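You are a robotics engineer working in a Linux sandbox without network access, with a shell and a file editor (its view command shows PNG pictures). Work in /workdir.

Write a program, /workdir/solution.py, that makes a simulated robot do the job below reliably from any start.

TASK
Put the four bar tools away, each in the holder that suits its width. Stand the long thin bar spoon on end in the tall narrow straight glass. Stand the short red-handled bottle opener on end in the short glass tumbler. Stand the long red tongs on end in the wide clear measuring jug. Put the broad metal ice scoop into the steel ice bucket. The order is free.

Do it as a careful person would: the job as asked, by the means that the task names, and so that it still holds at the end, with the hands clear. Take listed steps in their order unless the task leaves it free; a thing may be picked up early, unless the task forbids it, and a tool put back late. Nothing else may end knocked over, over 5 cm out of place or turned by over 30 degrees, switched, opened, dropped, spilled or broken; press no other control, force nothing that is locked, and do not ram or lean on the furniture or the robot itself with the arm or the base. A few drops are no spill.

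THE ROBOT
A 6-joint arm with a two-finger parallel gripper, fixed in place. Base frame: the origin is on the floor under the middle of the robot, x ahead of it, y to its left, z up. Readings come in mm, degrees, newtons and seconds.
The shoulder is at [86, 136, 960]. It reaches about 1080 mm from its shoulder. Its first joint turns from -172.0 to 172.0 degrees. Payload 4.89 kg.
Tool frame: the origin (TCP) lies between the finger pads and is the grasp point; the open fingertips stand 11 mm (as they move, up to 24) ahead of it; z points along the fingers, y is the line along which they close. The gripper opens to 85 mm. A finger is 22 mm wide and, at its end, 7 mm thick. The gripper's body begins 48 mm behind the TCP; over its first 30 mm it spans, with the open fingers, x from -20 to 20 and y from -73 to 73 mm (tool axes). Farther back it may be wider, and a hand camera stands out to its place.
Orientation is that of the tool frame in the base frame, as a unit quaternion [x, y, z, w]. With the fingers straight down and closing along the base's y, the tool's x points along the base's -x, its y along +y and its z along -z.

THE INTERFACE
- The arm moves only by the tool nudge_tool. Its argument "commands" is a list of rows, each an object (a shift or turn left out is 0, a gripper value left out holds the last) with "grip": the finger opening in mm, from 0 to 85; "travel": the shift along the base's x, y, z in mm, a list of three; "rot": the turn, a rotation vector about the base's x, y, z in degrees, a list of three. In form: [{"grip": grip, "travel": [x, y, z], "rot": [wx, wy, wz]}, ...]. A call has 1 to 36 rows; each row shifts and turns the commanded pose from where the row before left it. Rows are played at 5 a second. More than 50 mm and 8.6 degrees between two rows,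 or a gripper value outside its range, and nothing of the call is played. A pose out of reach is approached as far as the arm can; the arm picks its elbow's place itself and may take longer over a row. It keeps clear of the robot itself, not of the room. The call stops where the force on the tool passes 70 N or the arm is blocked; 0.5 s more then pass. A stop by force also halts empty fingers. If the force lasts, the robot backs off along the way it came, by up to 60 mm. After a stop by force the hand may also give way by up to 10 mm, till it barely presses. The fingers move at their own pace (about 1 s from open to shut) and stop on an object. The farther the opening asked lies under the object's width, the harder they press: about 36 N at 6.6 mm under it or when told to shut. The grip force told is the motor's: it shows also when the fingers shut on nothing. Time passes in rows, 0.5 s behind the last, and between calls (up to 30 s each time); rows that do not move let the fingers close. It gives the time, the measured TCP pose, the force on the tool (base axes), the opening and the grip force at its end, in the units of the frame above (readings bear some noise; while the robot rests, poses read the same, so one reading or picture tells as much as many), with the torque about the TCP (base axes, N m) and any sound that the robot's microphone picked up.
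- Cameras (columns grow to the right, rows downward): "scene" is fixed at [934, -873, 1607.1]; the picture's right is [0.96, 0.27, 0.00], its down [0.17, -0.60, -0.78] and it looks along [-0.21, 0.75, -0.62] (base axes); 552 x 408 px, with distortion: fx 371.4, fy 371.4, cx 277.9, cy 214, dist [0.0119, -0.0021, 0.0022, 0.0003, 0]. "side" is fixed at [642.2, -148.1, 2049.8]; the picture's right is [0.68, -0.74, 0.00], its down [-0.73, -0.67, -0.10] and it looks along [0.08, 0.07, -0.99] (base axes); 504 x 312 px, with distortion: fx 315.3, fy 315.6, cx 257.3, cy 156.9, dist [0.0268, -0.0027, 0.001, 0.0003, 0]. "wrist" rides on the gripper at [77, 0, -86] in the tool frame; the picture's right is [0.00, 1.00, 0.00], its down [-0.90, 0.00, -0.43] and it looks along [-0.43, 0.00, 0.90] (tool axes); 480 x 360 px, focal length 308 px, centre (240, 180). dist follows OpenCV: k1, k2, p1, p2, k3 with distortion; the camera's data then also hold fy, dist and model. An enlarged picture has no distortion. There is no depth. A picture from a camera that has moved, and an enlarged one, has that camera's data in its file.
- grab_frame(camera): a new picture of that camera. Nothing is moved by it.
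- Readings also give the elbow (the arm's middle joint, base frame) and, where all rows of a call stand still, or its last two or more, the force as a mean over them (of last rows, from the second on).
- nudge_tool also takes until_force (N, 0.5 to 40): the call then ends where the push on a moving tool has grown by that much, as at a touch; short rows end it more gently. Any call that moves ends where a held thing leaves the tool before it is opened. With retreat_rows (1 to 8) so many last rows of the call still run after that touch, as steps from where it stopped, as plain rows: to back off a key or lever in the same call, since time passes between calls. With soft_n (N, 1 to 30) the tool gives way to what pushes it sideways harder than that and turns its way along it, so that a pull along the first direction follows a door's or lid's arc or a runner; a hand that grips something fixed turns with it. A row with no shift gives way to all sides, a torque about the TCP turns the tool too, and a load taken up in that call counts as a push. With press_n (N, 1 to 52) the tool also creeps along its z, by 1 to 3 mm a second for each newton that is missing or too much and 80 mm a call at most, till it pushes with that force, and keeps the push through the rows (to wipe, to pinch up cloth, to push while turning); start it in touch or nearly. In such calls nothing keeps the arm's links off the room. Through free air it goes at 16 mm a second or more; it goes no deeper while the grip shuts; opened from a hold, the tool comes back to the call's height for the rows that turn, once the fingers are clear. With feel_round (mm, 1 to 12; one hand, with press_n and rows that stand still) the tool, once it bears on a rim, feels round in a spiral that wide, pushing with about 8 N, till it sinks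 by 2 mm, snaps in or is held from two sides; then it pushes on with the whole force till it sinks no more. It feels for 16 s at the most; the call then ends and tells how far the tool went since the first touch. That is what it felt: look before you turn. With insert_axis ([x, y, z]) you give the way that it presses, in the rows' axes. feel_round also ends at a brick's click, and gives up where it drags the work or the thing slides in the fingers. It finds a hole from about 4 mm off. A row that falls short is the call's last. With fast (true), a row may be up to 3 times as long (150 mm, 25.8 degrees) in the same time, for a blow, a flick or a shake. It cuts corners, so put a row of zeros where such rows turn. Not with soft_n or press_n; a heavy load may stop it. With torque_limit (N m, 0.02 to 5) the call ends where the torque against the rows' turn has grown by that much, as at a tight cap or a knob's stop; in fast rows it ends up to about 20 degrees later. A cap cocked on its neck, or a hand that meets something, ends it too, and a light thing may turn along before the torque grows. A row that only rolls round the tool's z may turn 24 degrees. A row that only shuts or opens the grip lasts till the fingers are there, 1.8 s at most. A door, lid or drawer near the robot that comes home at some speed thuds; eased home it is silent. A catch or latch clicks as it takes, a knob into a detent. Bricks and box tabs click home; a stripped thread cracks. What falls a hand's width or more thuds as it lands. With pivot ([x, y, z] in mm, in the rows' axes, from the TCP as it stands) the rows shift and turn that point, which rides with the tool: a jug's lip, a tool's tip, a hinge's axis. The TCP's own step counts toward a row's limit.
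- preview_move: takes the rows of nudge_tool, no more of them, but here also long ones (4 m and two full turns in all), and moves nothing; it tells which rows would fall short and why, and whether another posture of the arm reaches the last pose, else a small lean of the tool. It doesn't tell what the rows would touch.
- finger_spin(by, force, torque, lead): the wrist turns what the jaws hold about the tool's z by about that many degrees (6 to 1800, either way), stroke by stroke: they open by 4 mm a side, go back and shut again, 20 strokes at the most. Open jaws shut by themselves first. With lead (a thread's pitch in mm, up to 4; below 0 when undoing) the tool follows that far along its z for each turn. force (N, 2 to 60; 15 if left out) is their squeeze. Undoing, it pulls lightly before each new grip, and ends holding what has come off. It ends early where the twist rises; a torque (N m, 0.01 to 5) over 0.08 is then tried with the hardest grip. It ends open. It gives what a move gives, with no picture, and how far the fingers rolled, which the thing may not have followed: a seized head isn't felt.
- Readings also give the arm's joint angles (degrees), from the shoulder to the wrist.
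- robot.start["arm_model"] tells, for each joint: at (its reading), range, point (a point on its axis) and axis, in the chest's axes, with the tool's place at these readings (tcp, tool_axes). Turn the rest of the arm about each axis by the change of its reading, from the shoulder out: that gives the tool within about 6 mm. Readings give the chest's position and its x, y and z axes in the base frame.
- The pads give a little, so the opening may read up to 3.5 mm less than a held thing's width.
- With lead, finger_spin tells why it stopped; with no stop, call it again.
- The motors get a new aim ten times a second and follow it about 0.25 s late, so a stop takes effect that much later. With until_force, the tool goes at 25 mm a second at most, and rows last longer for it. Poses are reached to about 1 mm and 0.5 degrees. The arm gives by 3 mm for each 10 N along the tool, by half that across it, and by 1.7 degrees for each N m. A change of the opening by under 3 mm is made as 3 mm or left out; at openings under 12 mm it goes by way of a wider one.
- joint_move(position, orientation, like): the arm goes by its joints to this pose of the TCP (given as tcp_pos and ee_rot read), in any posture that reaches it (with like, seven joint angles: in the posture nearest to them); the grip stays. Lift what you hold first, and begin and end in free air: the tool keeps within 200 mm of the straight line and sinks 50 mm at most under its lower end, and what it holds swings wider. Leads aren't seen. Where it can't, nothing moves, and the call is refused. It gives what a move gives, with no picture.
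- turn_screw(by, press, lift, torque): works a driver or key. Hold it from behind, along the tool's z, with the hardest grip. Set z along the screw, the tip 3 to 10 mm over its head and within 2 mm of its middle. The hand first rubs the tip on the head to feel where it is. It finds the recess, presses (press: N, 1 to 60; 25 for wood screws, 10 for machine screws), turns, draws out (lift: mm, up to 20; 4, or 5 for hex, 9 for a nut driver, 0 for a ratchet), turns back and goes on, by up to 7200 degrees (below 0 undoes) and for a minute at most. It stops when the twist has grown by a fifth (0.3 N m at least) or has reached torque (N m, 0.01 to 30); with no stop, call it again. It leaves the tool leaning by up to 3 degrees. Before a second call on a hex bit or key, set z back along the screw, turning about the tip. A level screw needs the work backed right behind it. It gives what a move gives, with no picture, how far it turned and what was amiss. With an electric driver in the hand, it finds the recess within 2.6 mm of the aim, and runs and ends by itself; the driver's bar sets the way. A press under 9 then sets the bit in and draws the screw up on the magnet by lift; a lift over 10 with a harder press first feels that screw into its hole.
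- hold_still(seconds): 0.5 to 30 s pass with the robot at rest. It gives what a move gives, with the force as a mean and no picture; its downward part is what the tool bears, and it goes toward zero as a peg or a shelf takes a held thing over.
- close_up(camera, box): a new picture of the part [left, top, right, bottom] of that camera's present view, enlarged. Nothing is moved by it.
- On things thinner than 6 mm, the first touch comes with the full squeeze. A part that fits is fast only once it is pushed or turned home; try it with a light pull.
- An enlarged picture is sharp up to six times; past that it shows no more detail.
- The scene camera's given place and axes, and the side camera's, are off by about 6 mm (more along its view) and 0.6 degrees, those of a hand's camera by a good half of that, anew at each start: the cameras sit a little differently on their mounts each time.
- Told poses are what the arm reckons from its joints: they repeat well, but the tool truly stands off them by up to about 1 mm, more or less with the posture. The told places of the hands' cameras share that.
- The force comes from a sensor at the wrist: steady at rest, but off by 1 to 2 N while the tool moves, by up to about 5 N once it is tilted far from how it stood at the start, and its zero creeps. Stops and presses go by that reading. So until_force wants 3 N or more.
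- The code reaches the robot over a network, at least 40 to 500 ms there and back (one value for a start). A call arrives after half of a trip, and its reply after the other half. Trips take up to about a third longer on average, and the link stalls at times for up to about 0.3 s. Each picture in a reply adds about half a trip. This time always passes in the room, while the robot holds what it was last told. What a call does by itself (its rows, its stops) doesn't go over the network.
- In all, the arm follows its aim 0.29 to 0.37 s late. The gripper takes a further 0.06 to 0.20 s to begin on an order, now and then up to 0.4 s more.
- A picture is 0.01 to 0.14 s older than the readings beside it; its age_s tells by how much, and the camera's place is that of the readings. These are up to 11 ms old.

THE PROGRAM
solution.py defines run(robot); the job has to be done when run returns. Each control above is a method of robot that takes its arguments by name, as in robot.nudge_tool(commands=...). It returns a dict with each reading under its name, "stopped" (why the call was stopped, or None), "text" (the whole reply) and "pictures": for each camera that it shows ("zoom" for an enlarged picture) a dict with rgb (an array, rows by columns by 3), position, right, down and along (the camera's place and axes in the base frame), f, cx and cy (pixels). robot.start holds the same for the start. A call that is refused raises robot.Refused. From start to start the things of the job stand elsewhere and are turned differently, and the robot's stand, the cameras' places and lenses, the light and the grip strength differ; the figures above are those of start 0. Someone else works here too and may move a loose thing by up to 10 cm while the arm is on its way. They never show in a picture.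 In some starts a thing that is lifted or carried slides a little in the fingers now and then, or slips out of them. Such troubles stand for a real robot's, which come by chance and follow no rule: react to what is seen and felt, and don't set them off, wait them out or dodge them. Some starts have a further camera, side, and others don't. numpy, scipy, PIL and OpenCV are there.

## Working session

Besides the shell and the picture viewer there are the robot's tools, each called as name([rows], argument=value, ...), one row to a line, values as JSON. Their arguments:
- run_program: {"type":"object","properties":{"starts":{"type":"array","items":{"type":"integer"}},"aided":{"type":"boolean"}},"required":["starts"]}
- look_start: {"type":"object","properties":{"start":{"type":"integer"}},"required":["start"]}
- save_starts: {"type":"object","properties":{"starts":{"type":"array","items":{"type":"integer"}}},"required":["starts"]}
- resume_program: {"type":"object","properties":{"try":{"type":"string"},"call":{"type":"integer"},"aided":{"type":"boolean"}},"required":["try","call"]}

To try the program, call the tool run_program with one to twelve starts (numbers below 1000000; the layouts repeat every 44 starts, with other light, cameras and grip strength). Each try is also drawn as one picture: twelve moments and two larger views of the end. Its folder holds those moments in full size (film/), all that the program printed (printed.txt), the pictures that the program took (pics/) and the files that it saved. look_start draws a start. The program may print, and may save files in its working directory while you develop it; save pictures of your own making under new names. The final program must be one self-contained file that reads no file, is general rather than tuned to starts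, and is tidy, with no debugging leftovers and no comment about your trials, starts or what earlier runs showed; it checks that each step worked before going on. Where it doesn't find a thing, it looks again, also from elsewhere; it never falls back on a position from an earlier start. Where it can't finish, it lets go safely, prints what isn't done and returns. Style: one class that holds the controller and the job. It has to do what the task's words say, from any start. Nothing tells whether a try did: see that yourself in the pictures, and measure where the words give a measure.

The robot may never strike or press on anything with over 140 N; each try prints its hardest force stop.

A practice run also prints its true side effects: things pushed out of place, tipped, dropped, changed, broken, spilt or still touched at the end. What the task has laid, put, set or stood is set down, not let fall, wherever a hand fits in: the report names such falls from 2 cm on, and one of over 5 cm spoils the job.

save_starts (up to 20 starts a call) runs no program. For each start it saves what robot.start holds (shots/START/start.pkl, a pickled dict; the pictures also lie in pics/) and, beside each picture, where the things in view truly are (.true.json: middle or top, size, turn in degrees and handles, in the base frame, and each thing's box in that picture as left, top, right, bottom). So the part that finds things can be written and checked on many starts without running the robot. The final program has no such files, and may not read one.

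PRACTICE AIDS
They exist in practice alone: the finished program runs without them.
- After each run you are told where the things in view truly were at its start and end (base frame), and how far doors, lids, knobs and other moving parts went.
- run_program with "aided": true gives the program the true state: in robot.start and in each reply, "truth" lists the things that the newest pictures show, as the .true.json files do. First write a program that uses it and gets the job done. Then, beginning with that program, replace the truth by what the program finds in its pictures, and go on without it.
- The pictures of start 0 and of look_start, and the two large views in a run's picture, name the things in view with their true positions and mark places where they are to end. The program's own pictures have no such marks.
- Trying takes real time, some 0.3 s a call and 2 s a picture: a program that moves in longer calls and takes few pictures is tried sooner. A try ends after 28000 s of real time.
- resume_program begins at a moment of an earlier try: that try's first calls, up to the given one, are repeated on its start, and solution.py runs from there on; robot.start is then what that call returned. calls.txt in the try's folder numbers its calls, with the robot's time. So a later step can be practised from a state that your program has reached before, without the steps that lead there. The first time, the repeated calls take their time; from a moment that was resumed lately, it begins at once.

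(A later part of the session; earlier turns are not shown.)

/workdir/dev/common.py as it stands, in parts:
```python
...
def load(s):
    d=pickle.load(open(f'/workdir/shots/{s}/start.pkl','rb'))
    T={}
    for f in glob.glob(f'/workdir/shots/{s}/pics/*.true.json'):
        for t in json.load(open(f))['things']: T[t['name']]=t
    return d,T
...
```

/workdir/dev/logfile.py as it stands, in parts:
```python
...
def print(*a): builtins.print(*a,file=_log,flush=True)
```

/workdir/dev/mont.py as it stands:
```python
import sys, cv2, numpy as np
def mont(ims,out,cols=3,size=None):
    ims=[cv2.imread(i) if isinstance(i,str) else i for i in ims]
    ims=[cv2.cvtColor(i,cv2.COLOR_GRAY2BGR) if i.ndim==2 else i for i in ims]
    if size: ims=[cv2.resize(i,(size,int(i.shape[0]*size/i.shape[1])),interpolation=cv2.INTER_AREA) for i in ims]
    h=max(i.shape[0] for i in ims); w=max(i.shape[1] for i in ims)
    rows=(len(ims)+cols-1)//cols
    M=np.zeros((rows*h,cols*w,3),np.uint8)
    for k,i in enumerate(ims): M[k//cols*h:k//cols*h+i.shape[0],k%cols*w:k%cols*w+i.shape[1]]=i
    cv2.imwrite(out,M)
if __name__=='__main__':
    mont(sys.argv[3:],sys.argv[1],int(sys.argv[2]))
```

```bash
cd /workdir; ls; ls dev; wc -l dev/*.py; cat dev/p0_head.py
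```

```text
dev
pics
runs
shots
solution.py
start0
view
common.py
ev.py
logfile.py
mont.py
p0_head.py
p2_plan.py
p3_move.py
p5_aided.py
room.pkl
room.py
short.sh
t.py
t_plan.py
truthutil.py
   31 dev/common.py
   14 dev/ev.py
    3 dev/logfile.py
   12 dev/mont.py
  142 dev/p0_head.py
  275 dev/p2_plan.py
   33 dev/p3_move.py
   73 dev/p5_aided.py
   39 dev/room.py
   15 dev/t.py
   26 dev/t_plan.py
    6 dev/truthutil.py
  669 total
"""Puts four bar tools away, each on end in its own holder.

Lengths are in mm and angles in radians unless a name says otherwise. Poses are 4 x 4 matrices in the base frame.
A tool's own frame has its origin at the tip that goes down, x along the tool and z up as it lies.
"""
from dataclasses import dataclass

import cv2
import numpy as np
from scipy.spatial.transform import Rotation

COUNTER = 850.0     # height of the counter's top
APPROACH = 100.0    # how far from a grasp the hand stops for a look
LIFT = 45.0         # how far a tool is lifted before it is carried
HOVER = 30.0        # how far over the rim a tool's tip stops for a look
UP = np.array([0.0, 0.0, 1.0])
FINGERS_DOWN = np.diag([-1.0, 1.0, -1.0])


@dataclass(frozen=True)
class Holder:
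    name: str
    radius: float       # of the rim's middle
    height: float
    floor: float        # height of the inner floor
    wall: float         # half the thickness of the rim
    girth: float        # outer radius just under the rim
    lean: float         # degrees from upright at which its tool is let go


@dataclass(frozen=True)
class Tool:
    name: str
    holder: Holder
    length: float
    axis: float         # height of its axis as it lies
    body: tuple         # (distance from the tip, radius) pairs that enclose it
    grips: tuple        # distances from the tip at which it may be taken, the best first
    slants: tuple       # slants of the hand towards the tip in degrees, the best first
    opening: float      # finger opening that passes it freely
    held: tuple         # least and greatest finger opening while it is held


GLASS = Holder("tall glass", 31.0, 150.0, 12.0, 2.0, 32.0, 6.0)
TUMBLER = Holder("tumbler", 39.0, 92.0, 12.0, 2.0, 40.0, 11.0)
JUG = Holder("measuring jug", 59.0, 145.0, 7.0, 2.0, 60.0, 12.0)
BUCKET = Holder("ice bucket", 87.0, 190.0, 7.0, 6.0, 103.0, 14.0)
HOLDERS = (GLASS, TUMBLER, JUG, BUCKET)
JUG_HANDLE_AND_SPOUT = np.array([(72, 0, 122, 13), (90, 0, 115, 14), (94, 0, 92, 12), (94, 0, 70, 12),
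                                 (94, 0, 48, 12), (94, 0, 30, 12), (-60, 0, 136, 14)], float)

OPENER = Tool("bottle opener", TUMBLER, 140.0, 11.0, ((14, 19), (30, 19), (50, 9), (110, 12), (132, 10)),
              (114.0,), (30, 20, 40, 10, 0, -15), 44.0, (17.0, 26.0))
SCOOP = Tool("ice scoop", BUCKET, 219.0, 25.0, ((22, 30), (40, 38), (108, 38), (145, 10), (210, 12)),
             (195.0, 183.0), (30, 40, 20, 10, 0), 48.0, (17.0, 26.0))
TONGS = Tool("tongs", JUG, 288.0, 15.0, ((10, 15), (60, 14), (240, 12), (276, 15)),
             (190.0, 215.0), (30, 20, 40, 10, 0, -15), 62.0, (9.0, 20.0))
SPOON = Tool("bar spoon", GLASS, 290.0, 3.0, ((10, 11), (30, 12), (45, 4), (270, 4), (283, 8)),
             (225.0, 240.0, 205.0), (0,), 30.0, (1.5, 8.0))
TOOLS = (OPENER, SCOOP, TONGS, SPOON)


def rigid(rotation, position):
    """Poses from rotation matrices and positions, which broadcast against each other."""
    rotation, position = np.asarray(rotation, float), np.asarray(position, float)
    pose = np.zeros(np.broadcast_shapes(rotation.shape[:-2], position.shape[:-1]) + (4, 4))
    pose[..., :3, :3], pose[..., :3, 3], pose[..., 3, 3] = rotation, position, 1.0
    return pose


def turn(axis, angle):
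    """Rotation matrices about the x, y or z axis (0, 1 or 2)."""
    angle = np.asarray(angle, float)
    i, j = (axis + 1) % 3, (axis + 2) % 3
    matrix = np.zeros(angle.shape + (3, 3))
    matrix[..., axis, axis] = 1.0
    matrix[..., i, i] = matrix[..., j, j] = np.cos(angle)
    matrix[..., j, i], matrix[..., i, j] = np.sin(angle), -np.sin(angle)
    return matrix


def shifted(pose, shift):
    return rigid(pose[..., :3, :3], pose[..., :3, 3] + shift)


def carried(pose, points):
    """Points given in the frames of the poses, in the base frame: (..., points, 3)."""
    return points @ np.swapaxes(pose[..., :3, :3], -1, -2) + pose[..., None, :3, 3]


def combinations(*values):
    return [a.ravel() for a in np.meshgrid(*values, indexing="ij")]


def wrapped(angle):
    return (angle + np.pi) % (2 * np.pi) - np.pi


def fingertip_reach(opening):
    """How far the fingertips stand ahead of the TCP."""
    return np.sqrt(57.0 ** 2 - (opening / 2 - 6.5) ** 2) - 33.3


def hand_spheres(opening):
    """Spheres (x, y, z, radius) in the TCP's frame that enclose the hand; the first four are the fingers."""
    half, tip = opening / 2, fingertip_reach(opening)
    pairs = [(0, half + 4, tip - 9, 12), (0, half + 7, tip - 30, 14), (0, half * 0.7 + 24, tip - 52, 18),
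             (0, 54, -74, 19), (0, 18, -70, 26)]
    singles = [(0, 0, -122, 42), (0, 0, -160, 42), (0, 0, -200, 44), (0, 0, -255, 52),
               (81, 0, -101, 21), (54, 0, -114, 13), (-41, 0, -103, 24)]
    return np.array([(x, side * y, z, r) for x, y, z, r in pairs for side in (1, -1)] + singles, float)


def tool_spheres(tool, spread=False):
    """Spheres along a tool, in its own frame; spread is for tongs that have sprung open."""
    along, radius = np.array(tool.body, float).T
    u = np.linspace(along[0], along[-1], int(tool.length / 20))
    r = np.interp(u, along, radius)
    if spread and tool is TONGS:
        y = np.interp(u, (0, 264), (34, 4))
        return np.r_[np.c_[u, y, 0 * u, r], np.c_[u, -y, 0 * u, r]]
    return np.c_[u, 0 * u, 0 * u, r]


def placed_spheres(pose, spheres):
    centres = carried(pose, spheres[:, :3])
    return np.concatenate([centres, np.broadcast_to(spheres[:, 3:], centres.shape[:-1] + (1,))], -1)


def resting_pose(thing, x, y, heading):
    """Poses of a tool that lies, or a holder that stands, on the counter."""
    x, y, heading = np.broadcast_arrays(x, y, heading)
    height = COUNTER + (thing.axis if thing in TOOLS else 0.0)
    return rigid(turn(2, heading), np.stack([x, y, np.full(x.shape, height)], -1))


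def sphere_gap(some, others):
    """Least distance between two sets of spheres."""
    a, b = some[..., :3], others[..., :3]
    square = (a * a).sum(-1)[..., None] + (b * b).sum(-1)[..., None, :] - 2 * a @ np.swapaxes(b, -1, -2)
    return (np.sqrt(np.maximum(square, 0)) - some[..., 3:] - others[..., None, :, 3]).min((-1, -2))
```

```bash
cd /workdir; cat dev/p2_plan.py
```

```text
class Setback(Exception):
    """A step did not work out; the job looks again and retries."""


class BarTidier:
    """The controller and the job."""

    def __init__(self, robot):
        self.robot = robot
        self.reading = robot.start
        self.where = {}         # the pose of each holder and tool, as last seen
        self.stood = set()      # the tools that are in their holders
        self.held = None        # the tool between the fingers
        self.in_hand = None     # its pose in the TCP's frame
        self.opening = 85.0
        self.random = np.random.default_rng(0)
        self.read_arm_model(robot.start)

    # ---------------------------------------------------------------- the arm

    def read_arm_model(self, start):
        model = start["arm_model"]
        points = np.array(model["point"]) + start["chest position"]
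        across = np.array(model["axis"][1])
        flat = points - np.outer(points @ across, across)
        tcp = np.array(model["tcp"]) + start["chest position"]
        self.base = points[0]
        self.upper_arm = np.linalg.norm(flat[3] - flat[1])
        self.forearm = np.linalg.norm(flat[4] - flat[3])
        self.wrist_link = np.linalg.norm((points[6] - points[5]) @ np.array(model["axis"][5]))
        self.hand_length = (tcp - points[5]) @ np.array(model["axis"][6])
        self.offsets = (points - self.base) @ across
        self.limits = np.radians(np.delete(model["range"], 2, 0))

    @property
    def pose(self):
        return rigid(Rotation.from_quat(self.reading["ee_rot"]).as_matrix(), self.reading["tcp_pos"])

    def joints(self, pose):
        """Joint angles for TCP poses, and their margin to the joints' ends (below zero when out of reach)."""
        wrist = pose[..., :3, 3] - self.hand_length * pose[..., :3, 2] - self.base
        span = np.maximum(np.hypot(wrist[..., 0], wrist[..., 1]), self.offsets[5] + 1)
        pan = np.arctan2(wrist[..., 1], wrist[..., 0]) - np.arcsin(self.offsets[5] / span)
        m = turn(2, -pan) @ pose[..., :3, :3] @ FINGERS_DOWN
        pitch = np.arctan2(m[..., 0, 2], m[..., 2, 2])
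        swing = np.arcsin(np.clip(m[..., 1, 2], -1, 1))
        roll = -np.arctan2(m[..., 1, 0], m[..., 1, 1])
        out = np.sqrt(span ** 2 - self.offsets[5] ** 2) - self.wrist_link * np.cos(pitch)
        high = wrist[..., 2] + self.wrist_link * np.sin(pitch)
        a, b = self.upper_arm, self.forearm
        elbow = np.arccos(np.clip((out ** 2 + high ** 2 - a * a - b * b) / (2 * a * b), -1, 1))
        lift = np.arctan2(out, high) - np.arctan2(b * np.sin(elbow), a + b * np.cos(elbow))
        q = np.stack([pan, lift, elbow, lift + elbow - pitch, swing + np.pi / 2, roll], -1)
        low = np.maximum(self.limits[:, 0], np.radians([-100, -60, 12, -60, 20, -172]))
        top = np.minimum(self.limits[:, 1], np.radians([100, 100, 150, 245, 160, 172]))
        return q, np.minimum(q - low, top - q).min(-1)

    def arm_spheres(self, q):
        """Spheres that enclose the wrist (2), the forearm (6) and the upper arm (5)."""
        def point(out, side, high):
            return np.stack(np.broadcast_arrays(out, side, high), -1)
        lift, bend = q[..., 1], q[..., 1] + q[..., 2]
        elbow = self.upper_arm * point(np.sin(lift), 0.0, np.cos(lift))
        wrist = elbow + self.forearm * point(np.sin(bend), 0.0, np.cos(bend))
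        parts = [(wrist + [0, self.offsets[5], 0], 62), (wrist + [0, self.offsets[5] / 2, 0], 48)]
        parts += [(wrist + s * (elbow - wrist) + [0, self.offsets[3] - 10 * (s == 0), 0], 48 + 14 * s)
                  for s in np.linspace(0, 1, 6)]
        parts += [(s * elbow + [0, self.offsets[1], 0], 62) for s in np.linspace(0, 1, 5)]
        centres = carried(rigid(turn(2, q[..., 0]), self.base), np.stack([p for p, _ in parts], -2))
        radii = np.broadcast_to(np.array([[r] for _, r in parts], float), centres.shape[:-1] + (1,))
        return np.concatenate([centres, radii], -1)

    # ---------------------------------------------------------------- clearance

    def holder_gap(self, spheres, holder):
        """Least distance from spheres to a holder's wall, bail, handle and spout."""
        where = self.where[holder]
        out = np.linalg.norm(spheres[..., :2] - where[:2, 3], axis=-1)
        above = spheres[..., 2] - COUNTER - holder.height
        wall = np.hypot(out - holder.radius, np.maximum(above, 0)) - holder.wall
        bail = np.hypot(out - np.clip(out, holder.radius, holder.girth), np.maximum(above + 14, 0))
        gap = (np.minimum(wall, bail) - spheres[..., 3]).min(-1)
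        return np.minimum(gap, sphere_gap(spheres, placed_spheres(where, JUG_HANDLE_AND_SPOUT))) if holder is JUG else gap

    def back_line(self):
        """The bar's bottles and pumps stand right behind the holders: x of the backmost holder's axis."""
        return max([850.0] + [self.where[holder][0, 3] for holder in HOLDERS if holder in self.where])

    def clearance(self, pose, opening, load=None, working_on=None):
        """Room around the arm, the hand and its load (tool, pose in the TCP's frame); negative when out of reach.

        For the tool that is being worked on, the fingers may touch it and the counter, and it may enter its holder.
        """
        q, margin = self.joints(pose)
        arm, hand = self.arm_spheres(q), placed_spheres(pose, hand_spheres(opening))
        robot = np.concatenate([hand, arm[..., :8, :]], -2)
        cargo = placed_spheres(pose @ load[1], tool_spheres(load[0])) if load else hand[..., :0, :]
        moving = np.concatenate([robot, cargo], -2)
        aloft = robot[..., 4:, :] if working_on else moving
        gaps = [(aloft[..., 2] - aloft[..., 3]).min(-1) - COUNTER,
                (arm[..., :8, 2] - arm[..., :8, 3]).min(-1) - COUNTER - 15,
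                sphere_gap(np.concatenate([hand, cargo], -2), arm[..., 3:, :]) - 10,
                self.back_line() + 60 - (moving[..., 0] + moving[..., 3]).max(-1)]
        for thing, where in self.where.items():
            if thing in HOLDERS:
                gaps.append(self.holder_gap(robot if working_on and thing is working_on.holder else moving, thing))
            elif thing is not working_on:
                slack = 12 if thing in self.stood else -6
                gaps.append(sphere_gap(moving, placed_spheres(where, tool_spheres(thing, True))) - slack)
        return np.where(margin > 0, np.min(gaps, 0), -1000.0)

    def strain(self, poses, room, opening):
        """A cost for TCP poses that grows with little room, joints near their ends and a hand near the bottles."""
        hand = placed_spheres(poses, hand_spheres(opening))
        beyond = (hand[..., 0] + hand[..., 3]).max(-1) - self.back_line() + 30
        cost = 200 / np.clip(room, 1, 35) + 2 / np.clip(self.joints(poses)[1], 0.02, 0.3) + np.maximum(beyond, 0) / 2
        return np.where(room > 1, cost, np.inf)

    # ---------------------------------------------------------------- planning

    @staticmethod
    def grasps(tool):
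        """Ways to take a tool: TCP poses in its frame with the fingertips on the counter, and a cost for each."""
        grip, slant, flip = combinations(tool.grips, np.radians(tool.slants), (0, np.pi))
        height = fingertip_reach(20) * np.cos(slant) + 11 * np.abs(np.sin(slant)) - tool.axis
        position = np.c_[grip + 0.7 * height * np.tan(slant), 0 * grip, height]
        cost = np.abs(np.degrees(slant) - tool.slants[0]) * 0.2 + np.abs(grip - tool.grips[0]) * 0.15
        return rigid(turn(1, slant) @ FINGERS_DOWN @ turn(2, flip), position), cost

    @staticmethod
    def approach(grasp, distance):
        """The pose from which a grasp is entered, backed off upward and along the fingers."""
        return shifted(grasp, distance * (0.75 * UP - 0.3 * grasp[..., :3, 2]))

    @staticmethod
    def withdrawn(pose, distance):
        return shifted(pose, distance * (0.3 * UP - pose[..., :3, 2]))

    def stands(self, tool):
        """Poses of a tool that hovers over its holder and that leans in it, and a cost for each pair."""
        holder = tool.holder
        share, toward, roll = combinations((0.5, 1.0, 1.6), np.radians(np.arange(0, 360, 30)),
                                           np.radians(np.arange(0, 360, 15)))
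        lean = np.radians(holder.lean)
        rotation = turn(2, toward) @ turn(1, share * lean - np.pi / 2) @ turn(0, roll)
        set_back = (holder.height - holder.floor) * np.maximum(np.tan(share * lean) - np.tan(lean), 0)
        foot = self.where[holder][:3, 3]
        tip = foot + holder.floor * UP - set_back[:, None] * np.c_[np.cos(toward), np.sin(toward), 0 * toward]
        cost = 5 * np.abs(np.sin(roll)) + 2 * (1 + np.cos(toward)) + 6 * np.abs(share - 1)
        return rigid(rotation, foot + (holder.height + HOVER) * UP), rigid(rotation, tip), cost

    def plan_stand(self, tool, in_hand, like=None):
        """The best TCP poses for hovering and for letting go with the tool held like this, and their cost."""
        hovers, finals, cost = self.stands(tool)
        hovers, finals = hovers @ np.linalg.inv(in_hand), finals @ np.linalg.inv(in_hand)
        keep = np.minimum(self.joints(hovers)[1], self.joints(finals)[1]) > 0
        if not keep.any():
            return None, None, np.inf
        hovers, finals, cost = hovers[keep], finals[keep], cost[keep]
        room = np.min([self.clearance(poses, tool.opening, (tool, in_hand), tool)
                       for poses in (hovers, (hovers + finals) / 2, shifted(finals, -3 * UP))]
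                      + [self.clearance(self.withdrawn(finals, 75), tool.opening, None, tool)], 0)
        cost = cost + np.maximum(self.strain(hovers, room, tool.opening), self.strain(finals, room, tool.opening))
        sight = hovers[:, :3, 3] - self.robot.start["pictures"]["scene"]["position"]
        side_on = np.abs((hovers[:, :3, 1] * sight).sum(-1)) / np.linalg.norm(sight, axis=-1)
        cost = cost + 3 * hovers[:, 2, 2] + 3 + 25 * np.maximum(0.4 - side_on, 0)
        if like is not None:
            cost = cost + 20 * np.linalg.norm(hovers[:, :3, :3] - like[:3, :3], axis=(1, 2))
        best = cost.argmin()
        return hovers[best], finals[best], cost[best]

    def plan_grasp(self, tool):
        """The best TCP pose for taking a lying tool, the pose in which it will then stand, and the cost of both."""
        grasps, cost = self.grasps(tool)
        hands = self.where[tool] @ grasps
        room = np.min([self.clearance(self.approach(hands, d), tool.opening, None, tool) for d in (0, 40, APPROACH)]
                      + [self.clearance(shifted(hands, LIFT * UP), tool.opening, None, tool)], 0)
        cost = cost + self.strain(hands, room, tool.opening)
        best = None, None, np.inf
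        for k in np.argsort(cost):
            if cost[k] + 14 < best[2]:
                in_hand = np.linalg.inv(grasps[k])
                _, final, more = self.plan_stand(tool, in_hand)
                if cost[k] + more < best[2]:
                    best = hands[k], final @ in_hand, cost[k] + more
        return best

    def next_tool(self, tools):
        """The first tool of the cheapest order in which these can be put away."""
        def cheapest(rest, bound):
            first, least = None, bound
            for tool in rest:
                _, standing, cost = self.plan_grasp(tool)
                cost = min(cost, 1000.0 * len(rest))
                if cost + 25 * (len(rest) - 1) < least:
                    if len(rest) > 1:
                        lying = self.where[tool]
                        if standing is not None:
                            self.where[tool] = standing
                            self.stood.add(tool)
                        cost += cheapest([t for t in rest if t is not tool], least - cost)[1]
                        self.where[tool] = lying
                        self.stood.discard(tool)
                    if cost < least:
                        first, least = tool, cost - 15
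            return first, (least + 15 if first else np.inf)

        return cheapest(tools, np.inf)[0]

    def coordinates(self, pose):
        """A pose as position, tilt vector and heading; straight lines in these keep the last joint in its range."""
        z = pose[:3, 2]
        tilt = np.array([z[1], -z[0], 0.0]) / np.sinc(np.arccos(np.clip(-z[2], -1, 1)) / np.pi)
        level = Rotation.from_rotvec(-tilt).as_matrix() @ pose[:3, :3] @ FINGERS_DOWN
        q = self.joints(pose)[0]
        heading = q[0] - q[5] + wrapped(np.arctan2(level[1, 0], level[0, 0]) - q[0] + q[5])
        return np.r_[pose[:3, 3], tilt[:2], heading]

    @staticmethod
    def poses_at(c):
        tilts = np.concatenate([c[..., 3:5], 0 * c[..., 5:]], -1).reshape(-1, 3)
        tilt = Rotation.from_rotvec(tilts).as_matrix().reshape(c.shape[:-1] + (3, 3))
        return rigid(tilt @ turn(2, c[..., 5]) @ FINGERS_DOWN, c[..., :3])

    def drop_risk(self, poses):
        """How badly a slip would end for the held tool at these TCP poses: high up, or near the counter's edges."""
        middle = carried(poses @ self.in_hand, np.array([[self.held.length / 2, 0, 0]]))[..., 0, :]
        spots = np.array([where[:2, 3] for where in self.where.values()])
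        outside = np.maximum(520 - middle[..., 0], 0) + np.maximum(middle[..., 1] - spots[:, 1].max() + 60, 0)
        level = 1 - np.abs((poses @ self.in_hand)[..., 2, 0])
        return (middle[..., 2] - COUNTER) / 200 * (1 + 2 * level) + outside / 50

    def route(self, goal):
        """Poses along a clear way to the goal, a row apart; the way is a curve bent by a random search."""
        start, end = self.coordinates(self.pose), self.coordinates(goal)
        load = (self.held, self.in_hand) if self.held else None
        ends = self.clearance(np.array([self.pose, goal]), self.opening, load) - 3

        def curves(bends, count):
            s = np.linspace(0, 1, count)[:, None]
            weights = np.c_[4 * s * (1 - s) ** 3, 6 * s ** 2 * (1 - s) ** 2, 4 * s ** 3 * (1 - s)]
            c = start + s * (end - start) + weights @ bends
            d = np.diff(c, axis=-2, prepend=c[..., :1, :])
            return c, np.maximum(np.linalg.norm(d[..., :3], axis=-1) / 40, np.linalg.norm(d[..., 3:], axis=-1) / 0.125)

        def rate(bends, count):
            c, steps = curves(bends, count)
            done, poses = np.cumsum(steps, -1), self.poses_at(c)
            wanted = np.minimum(ends[0] + 5 * done, ends[1] + 5 * (done[..., -1:] - done))
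            room = self.clearance(poses, self.opening, load)
            whirl = np.abs(np.diff(self.joints(poses)[0], axis=-2)).max(-1) / (steps[..., 1:] + 0.01)
            fault = np.maximum(np.minimum(wanted, 12) - room, 0).mean(-1) + np.maximum(whirl.max(-1) - 0.3, 0)
            cost = done[..., -1] + 2 * np.maximum(np.minimum(wanted, 45) - room, 0).max(-1).clip(0, 60)
            return cost + ((self.drop_risk(poses) * steps).sum(-1) if load else 0) + 100 * fault + 50 * (fault > 0), fault

        size = min(curves(np.zeros((3, 6)), 2)[1].sum() / 10, 1.0)
        for rise in (100, 250, 400):
            mean = np.tile([-0.2 * rise, 0, rise, 0, 0, 0], (3, 1)) * size
            spread = np.tile([rise, rise, rise, 0.4, 0.4, 0.3 * abs(end - start)[5] + 0.1], (3, 1)) * size
            best = np.array([0 * mean, mean])
            for _ in range(6):
                bends = np.concatenate([best, mean + spread * self.random.normal(size=(50, 3, 6))])
                best = bends[np.argsort(rate(bends, 30)[0])[:8]]
                mean, spread = best.mean(0), 0.4 * spread + 0.6 * best.std(0)
            cost, fault = rate(best, 100)
            if fault[cost.argmin()] < 0.03:
                c, steps = curves(best[cost.argmin()], 200)
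                done = np.cumsum(steps)
                pace = np.ones(int(done[-1]) + 3)
                pace[[0, 1, -2, -1]] = 0.35, 0.7, 0.7, 0.35
                marks = np.cumsum(pace) / pace.sum() * done[-1]
                return self.poses_at(np.stack([np.interp(marks, done, column) for column in c.T], 1))
        raise Setback("no clear way for the arm")
```

```bash
cd /workdir; cat dev/p3_move.py dev/p5_aided.py dev/common.py dev/truthutil.py dev/t_plan.py dev/logfile.py dev/room.py
```

```text
    # ---------------------------------------------------------------- moving

    def nudge(self, rows, **options):
        self.reading = self.robot.nudge_tool(commands=rows, **options)
        return self.reading["stopped"]

    def follow(self, poses, **options):
        """Goes through poses that lie a row apart; returns why the arm stopped early, or None."""
        for first in range(0, len(poses), 36):
            way = np.concatenate([[self.pose], poses[first:first + 36]])
            turns = Rotation.from_matrix(way[1:, :3, :3] @ np.swapaxes(way[:-1, :3, :3], 1, 2))
            rows = [{"travel": shift.tolist(), "rot": rot.tolist()}
                    for shift, rot in zip(np.diff(way[:, :3, 3], axis=0), turns.as_rotvec(degrees=True))]
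            stopped = self.nudge(rows, **options)
            if stopped:
                return stopped
        return None

    def slide(self, goal, step=25.0, **options):
        """Goes straight to a nearby pose."""
        start, end = self.coordinates(self.pose), self.coordinates(goal)
        count = int(max(np.linalg.norm((end - start)[:3]) / step, np.linalg.norm((end - start)[3:]) / 0.1)) + 1
        return self.follow(self.poses_at(np.linspace(start, end, count + 1)[1:]), **options)

    def travel(self, goal):
        stopped = self.follow(self.route(goal))
        if stopped or np.linalg.norm(self.pose[:3, 3] - goal[:3, 3]) > 6:
            raise Setback(f"the arm did not arrive ({stopped})")

    def set_opening(self, opening):
        self.nudge([{"grip": float(opening)}, {}])
        self.opening = opening

    def truth(self):
        return {t['name']:t for t in self.reading['truth']}
    def nudge(self, rows, **options):
        self.reading = r = self.robot.nudge_tool(commands=rows, **options)
        self.log(f"{len(rows)}r {options or ''}")
        return r["stopped"]
    def log(self,tag):
        r=self.reading; T=self.truth(); s=''
        if not hasattr(self,'last'): self.last={t['name']:t for t in self.robot.start['truth']}
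        for n,t in T.items():
            if n in self.last and not (self.held and self.held.name==n) and 'handle' not in n:
                d=np.array(t['centre'])-self.last[n]['centre']
                if np.linalg.norm(d)>2.5: s+=f" MOVED {n} {d} to {t['centre']} yaw {self.last[n].get('yaw')}->{t.get('yaw')} tilt {t.get('tilt')}"
            self.last[n]=t
        if self.held and self.held.name in T:
            t=T[self.held.name]; inv=np.linalg.inv(self.pose@self.in_hand)
            c,h=carried(inv,np.array([t['centre'],t['handles'][0]]))
            s+=f" | c {np.round(c)} h {np.round(h)} tilt {t['tilt']}"
        print(f"{r['t']:.1f} {tag} p{np.round(r['tcp_pos'])} F{r['contact_force']} g{r['grip_width']} {r['stopped'] or ''}{s}")
    def update(self):
        self.robot.grab_frame(camera='side')
        self.reading=dict(self.reading,truth=self.robot.grab_frame(camera='scene')['truth'])
        self.log('look')
        T=self.last
        self.holders={h:true_xy(h,T[h.name]) for h in HOLDERS}
        self.lying={t:true_pose(t,T[t.name]) for t in TOOLS if t not in self.stood and t is not self.held}
    def snap(self,tag):
        w=self.robot.grab_frame(camera='wrist')['pictures']['wrist']
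        self.n=getattr(self,'n',0)+1
        cv2.imwrite(f'{self.n:02d}_{tag}.png',w['rgb'][...,::-1])
    def do(self,tool):
        self.update(); self.set_opening(tool.opening)
        for k in range(3):
            where=self.lying[tool]; g=self.plan_grasp(tool)
            self.travel(self.approach(g,90)); self.update()
            if np.linalg.norm(self.lying[tool]-where)<3: break
        G=np.linalg.inv(where)@g
        print('==',tool.name,'u',G[0,3],'a',np.degrees(np.arcsin(-G[0,2])),'U' if G[0,0]<0 else 'L')
        self.snap('pre')
        self.slide(self.approach(g,8),15)
        self.slide(shifted(g,-5*UP),1.0,until_force=4.0)
        print('touch',self.pose[2,3]-g[2,3])
        self.slide(shifted(g,(self.pose[2,3]-g[2,3]+(2.5 if tool is SPOON else 5))*UP))
        self.in_hand=np.linalg.inv(self.pose)@where; self.held=tool; self.lying.pop(tool)
        self.nudge([{'grip':0.0},{},{}])
        self.slide(shifted(self.pose,60*UP),12)
        self.snap('held')
        for k in range(3):
            xy=self.holders[tool.holder]; h,c=self.best_stand(tool,self.in_hand)
            way=self.route(shifted(h,self.drop_height(tool.holder)*UP))
            if self.follow(way) or self.reading['grip_width']<tool.held[0]:
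                print('LOST',self.reading['text'][-300:]); self.held=None; self.set_opening(tool.opening); return False
            self.update()
            if np.linalg.norm(self.holders[tool.holder]-xy)<3: break
        self.snap('hover')
        self.slide(shifted(h,12*UP),5,until_force=4.0)
        self.slide(shifted(h,-12*UP),1.5,until_force=3.0)
        print('floor',self.pose[2,3]-h[2,3])
        self.stood[tool]=self.pose@self.in_hand
        self.set_opening(tool.opening); self.held=None
        self.slide(self.withdrawn(self.pose,70),12)
        self.snap('after')
        return True
    def run(self):
        for k in range(3):
            for tool in TOOLS:
                if tool not in self.stood:
                    try: self.do(tool)
                    except Setback as e: print('SETBACK',e)
        self.travel(rigid(FINGERS_DOWN,[450,0,1250])); self.update()

def run(robot):
    BarTidier(robot).run()
import pickle, json, glob, numpy as np, cv2
def load(s):
    d=pickle.load(open(f'/workdir/shots/{s}/start.pkl','rb'))
    T={}
    for f in glob.glob(f'/workdir/shots/{s}/pics/*.true.json'):
        for t in json.load(open(f))['things']: T[t['name']]=t
    return d,T
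from scipy.spatial.transform import Rotation as Rot
import sys; sys.path.insert(0,'/workdir/dev')
from mont import mont
def proj(c,P):
    v=np.asarray(P,float)-np.asarray(c['position']); z=v@np.asarray(c['along'])
    x=(v@np.asarray(c['right']))/z; y=(v@np.asarray(c['down']))/z
    if 'dist' in c:
        k1,k2,p1,p2,k3=c['dist']; r2=x*x+y*y; g=1+k1*r2+k2*r2*r2
        x,y=x*g+2*p1*x*y+p2*(r2+2*x*x), y*g+p1*(r2+2*y*y)+2*p2*x*y
    return np.stack([c['cx']+c['f']*x, c['cy']+c.get('fy',c['f'])*y],-1)
def plane(c,o,a,b,ra,rb,s,grid=None):
    A,B=np.meshgrid(np.arange(ra[0],ra[1],1/s),np.arange(rb[0],rb[1],1/s))
    uv=proj(c,np.asarray(o)+A[...,None]*np.asarray(a)+B[...,None]*np.asarray(b)).astype(np.float32)
    im=cv2.remap(np.ascontiguousarray(c['rgb'][...,::-1]),uv[...,0]-.5,uv[...,1]-.5,cv2.INTER_CUBIC)
    if grid:
        ov=im.copy()
        for x in range(int(np.ceil(ra[0]/grid))*grid,ra[1],grid):
            u=int((x-ra[0])*s); cv2.line(ov,(u,0),(u,im.shape[0]),(0,255,255) if x else (0,0,255),1)
        for x in range(int(np.ceil(rb[0]/grid))*grid,rb[1],grid):
            u=int((x-rb[0])*s); cv2.line(ov,(0,u),(im.shape[1],u),(0,255,255) if x else (0,0,255),1)
        im=cv2.addWeighted(im,.75,ov,.25,0)
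        for x in range(int(np.ceil(ra[0]/grid))*grid,ra[1],grid): cv2.putText(im,str(x),(int((x-ra[0])*s)-8,10),0,.33,(0,255,0),1)
        for x in range(int(np.ceil(rb[0]/grid))*grid,rb[1],grid): cv2.putText(im,str(x),(0,int((x-rb[0])*s)+3),0,.33,(0,255,0),1)
    return im
def true_pose(thing,t):
    a=np.radians(t['yaw']); d=np.array([np.cos(a),np.sin(a)]); c=np.array(t['centre'][:2]); e=np.array([d[1],-d[0]])
    if thing in HOLDERS: return resting_pose(thing,*(c-(15*d if thing is JUG else 0)),a)
    if thing is SCOOP: return resting_pose(thing,*(c-109*d),a)
    tip={'bar spoon':c+145*d,'bottle opener':c+70*d,'tongs':c+134*d+14.5*e}[thing.name]
    return resting_pose(thing,*tip,a+np.pi)
import sys,time
from common import load
exec(open('p0_head.py').read()+open('p2_plan.py').read()+open('truthutil.py').read())
class R: pass
def setpose(b,P): b.reading=dict(b.reading,tcp_pos=P[:3,3],ee_rot=Rotation.from_matrix(P[:3,:3]).as_quat())
import pickle; A=pickle.load(open('room.pkl','rb'))
for s in range(int(sys.argv[1]),int(sys.argv[2])):
    d,T=load(s); r=R(); r.start=d; b=BarTidier(r)
    b.where={t:true_pose(t,T[t.name]) for t in TOOLS+HOLDERS}
    out=[];t0=time.time(); todo=list(TOOLS); to=0; tr=0
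    while todo:
        t1=time.time(); t=b.next_tool(todo); todo.remove(t); to+=time.time()-t1
        try:
            b.opening=t.opening
            g,_,c=b.plan_grasp(t)
            if g is None: raise Setback(t.name)
            ih=np.linalg.inv(g)@b.where[t]; hv,h,c=b.plan_stand(t,ih)
            G=np.linalg.inv(ih); r1=b.clearance(g,t.opening,None,t)
            t1=time.time()
            n1=len(b.route(b.approach(g,APPROACH))); setpose(b,shifted(g,LIFT*UP)); b.held=t;b.in_hand=ih; b.where.pop(t)
            w=b.route(hv); tr+=time.time()-t1
            hs=placed_spheres(np.concatenate([w,[h]]),hand_spheres(t.opening)); xm=(hs[...,0]+hs[...,3]).max()+A[s%44][0,2]
            out.append(f"{t.name[-5:]} a{np.degrees(np.arcsin(-G[0,2])):3.0f}{'U' if G[0,0]<0 else 'L'} r{r1:3.0f}/{b.clearance(h,t.opening,(t,ih),t):2.0f} n{len(w)}"+(f" X{xm:.0f}" if xm>1020 else ''))
            b.held=None; b.where[t]=h@ih; b.stood.add(t); setpose(b,b.withdrawn(h,75))
        except Setback as e: out.append('FAIL '+str(e)); b.held=None
    print(s,'|'.join(out),f'{to:.0f}s {tr:.0f}s')
_log=open('log.txt','w')
import builtins
def print(*a): builtins.print(*a,file=_log,flush=True)
from common import *
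# register every layout to start 0 using the counter plane seen from the overhead camera
def ortho(c): return plane(c,[0,0,850],[1,0,0],[0,1,0],(200,1500),(-1300,800),0.4)
def feat(im):
    f=im.astype(np.float32); v=f.mean(2)+1; valid=(v>3).astype(np.float32)
    valid=cv2.erode(valid,np.ones((9,9)))
    l=np.log(v+5); l=cv2.GaussianBlur(l,(0,0),2)
    g=np.hypot(cv2.Sobel(l,5,1,0),cv2.Sobel(l,5,0,1)); g=np.minimum(g,.5)
    ch=(f.max(2)-f.min(2))/v; ch=np.minimum(cv2.GaussianBlur(ch,(0,0),2),.6)
    o=(g+ch*.5); o=o-cv2.GaussianBlur(o*valid,(0,0),15)/(cv2.GaussianBlur(valid,(0,0),15)+1e-3)
    return o*valid
def reg(F,ref):
    best=(-1e9,)
    for a in np.arange(-30,30,1.):
        M=cv2.getRotationMatrix2D((260,420),a,1); G=cv2.warpAffine(F,M,F.shape[::-1])
        s=cv2.matchTemplate(cv2.copyMakeBorder(ref,180,180,120,120,0),G,cv2.TM_CCORR)
        _,m,_,l=cv2.minMaxLoc(s)
        if m>best[0]: M=M.copy(); M[:,2]+=[l[0]-120,l[1]-180]; best=(m,M)
    return best[1]
ims=[ortho(load(s)[0]['pictures']['side']) for s in range(44)]; Fs=[feat(i) for i in ims]
ref=Fs[0]
for it in range(2):
    Ms=[reg(F,ref) for F in Fs]
    ref=np.mean([cv2.warpAffine(F,M,F.shape[::-1]) for F,M in zip(Fs,Ms)],0).astype(np.float32)
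W=np.array([cv2.warpAffine(i,M,i.shape[1::-1]) for i,M in zip(ims,Ms)]).astype(np.float32); W[W.sum(-1)<10]=np.nan
med=np.nan_to_num(np.nanmedian(W,0)).astype(np.uint8); med=cv2.resize(med,None,fx=1.5,fy=1.5)
S=np.array([[.4,0,-80],[0,.4,520],[0,0,1]]); A=[np.linalg.inv(S)@np.vstack([M,[0,0,1]])@S for M in Ms]
pickle.dump(A,open('room.pkl','wb'))
col={'tall glass':(255,0,0),'tumbler':(0,200,0),'measuring jug':(0,200,255),'ice bucket':(255,0,255)}
px=lambda p:tuple(int(v) for v in (S@p)[:2]*1.5)
for s in range(44):
    T=load(s)[1]
    for n,t in T.items():
        p=A[s]@np.r_[t['centre'][:2],1]
        cv2.circle(med,px(p),4 if n in col else 2,col.get(n,(0,0,255)),-1)
for x in range(300,1500,100): cv2.putText(med,str(x),(px([x,0,1])[0]-12,12),0,.4,(0,255,255)); cv2.line(med,px([x,-1300,1]),px([x,-1260,1]),(0,255,255))
for y in range(-1200,800,100): cv2.putText(med,str(y),(0,px([0,y,1])[1]+4),0,.4,(0,255,255))
cv2.imwrite('../view/a.png',med)
print([(round(np.degrees(np.arctan2(a[1,0],a[0,0]))),int(a[0,2]),int(a[1,2])) for a in A])
```

```bash
cd /workdir; ls runs | tail -30; ls view; python3 - <<'E'
import sys; sys.path.insert(0,'dev')
from common import *
d,T=load(0)
for k,v in T.items(): print(k,v)
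print(d.keys())
E
```

```text
004_start0
005_start0
006_start0
007_start1
007_start11
007_start12
007_start13
007_start2
007_start3
007_start4
007_start6
007_start7
007_start9
a.png
b.png
scenes0.png
scenes1.png
scenes2.png
scenes3.png
bar spoon {'name': 'bar spoon', 'centre': [718.0, -370.0, 854.0], 'size': [290.0, 24.0, 7.0], 'yaw': 78.0, 'tilt': 0, 'foot_top_z': [850.0, 857.0], 'handles': [[709.0, -413.0, 853.0]], 'box': [207, 278, 273, 373]}
tall glass {'name': 'tall glass', 'centre': [980.0, -430.0, 925.0], 'size': [64.0, 62.0, 150.0], 'yaw': -20.0, 'tilt': 0, 'foot_top_z': [850.0, 1000.0], 'box': [336, 316, 378, 386]}
bottle opener {'name': 'bottle opener', 'centre': [520.0, -283.0, 862.0], 'size': [140.0, 41.0, 23.0], 'yaw': 47.0, 'tilt': 0, 'foot_top_z': [850.0, 873.0], 'handles': [[498.0, -306.0, 861.0]], 'box': [158, 263, 211, 288]}
tumbler {'name': 'tumbler', 'centre': [886.0, -269.0, 896.0], 'size': [80.0, 78.0, 92.0], 'yaw': 133.0, 'tilt': 0, 'foot_top_z': [850.0, 942.0], 'box': [306, 267, 340, 315]}
tongs {'name': 'tongs', 'centre': [555.0, -99.0, 865.0], 'size': [269.0, 45.0, 30.0], 'yaw': 149.0, 'tilt': 0, 'foot_top_z': [850.0, 880.0], 'handles': [[589.0, -103.0, 865.0]], 'box': [192, 213, 259, 258]}
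measuring jug {'name': 'measuring jug', 'centre': [865.0, -110.0, 922.0], 'size': [173.0, 120.0, 145.0], 'yaw': 0.0, 'tilt': 0, 'foot_top_z': [850.0, 995.0], 'handles': [[945.0, -110.0, 930.0]], 'box': [295, 205, 359, 268]}
ice scoop {'name': 'ice scoop', 'centre': [648.0, 184.0, 871.0], 'size': [219.0, 75.0, 41.0], 'yaw': 98.0, 'tilt': 0, 'foot_top_z': [850.0, 891.0], 'handles': [[637.0, 248.0, 875.0]], 'box': [263, 166, 287, 208]}
ice bucket {'name': 'ice bucket', 'centre': [905.0, 80.0, 945.0], 'size': [190.0, 187.0, 190.0], 'yaw': -87.0, 'tilt': 0, 'foot_top_z': [850.0, 1040.0], 'box': [320, 155, 386, 237]}
dict_keys(['stopped', 'text', 't', 'tcp_pos', 'ee_rot', 'contact_force', 'wrist_torque', 'grip_width', 'gripper_force', 'joint angles', 'elbow', 'chest position', 'chest axes', 'pictures', 'arm_model'])
```

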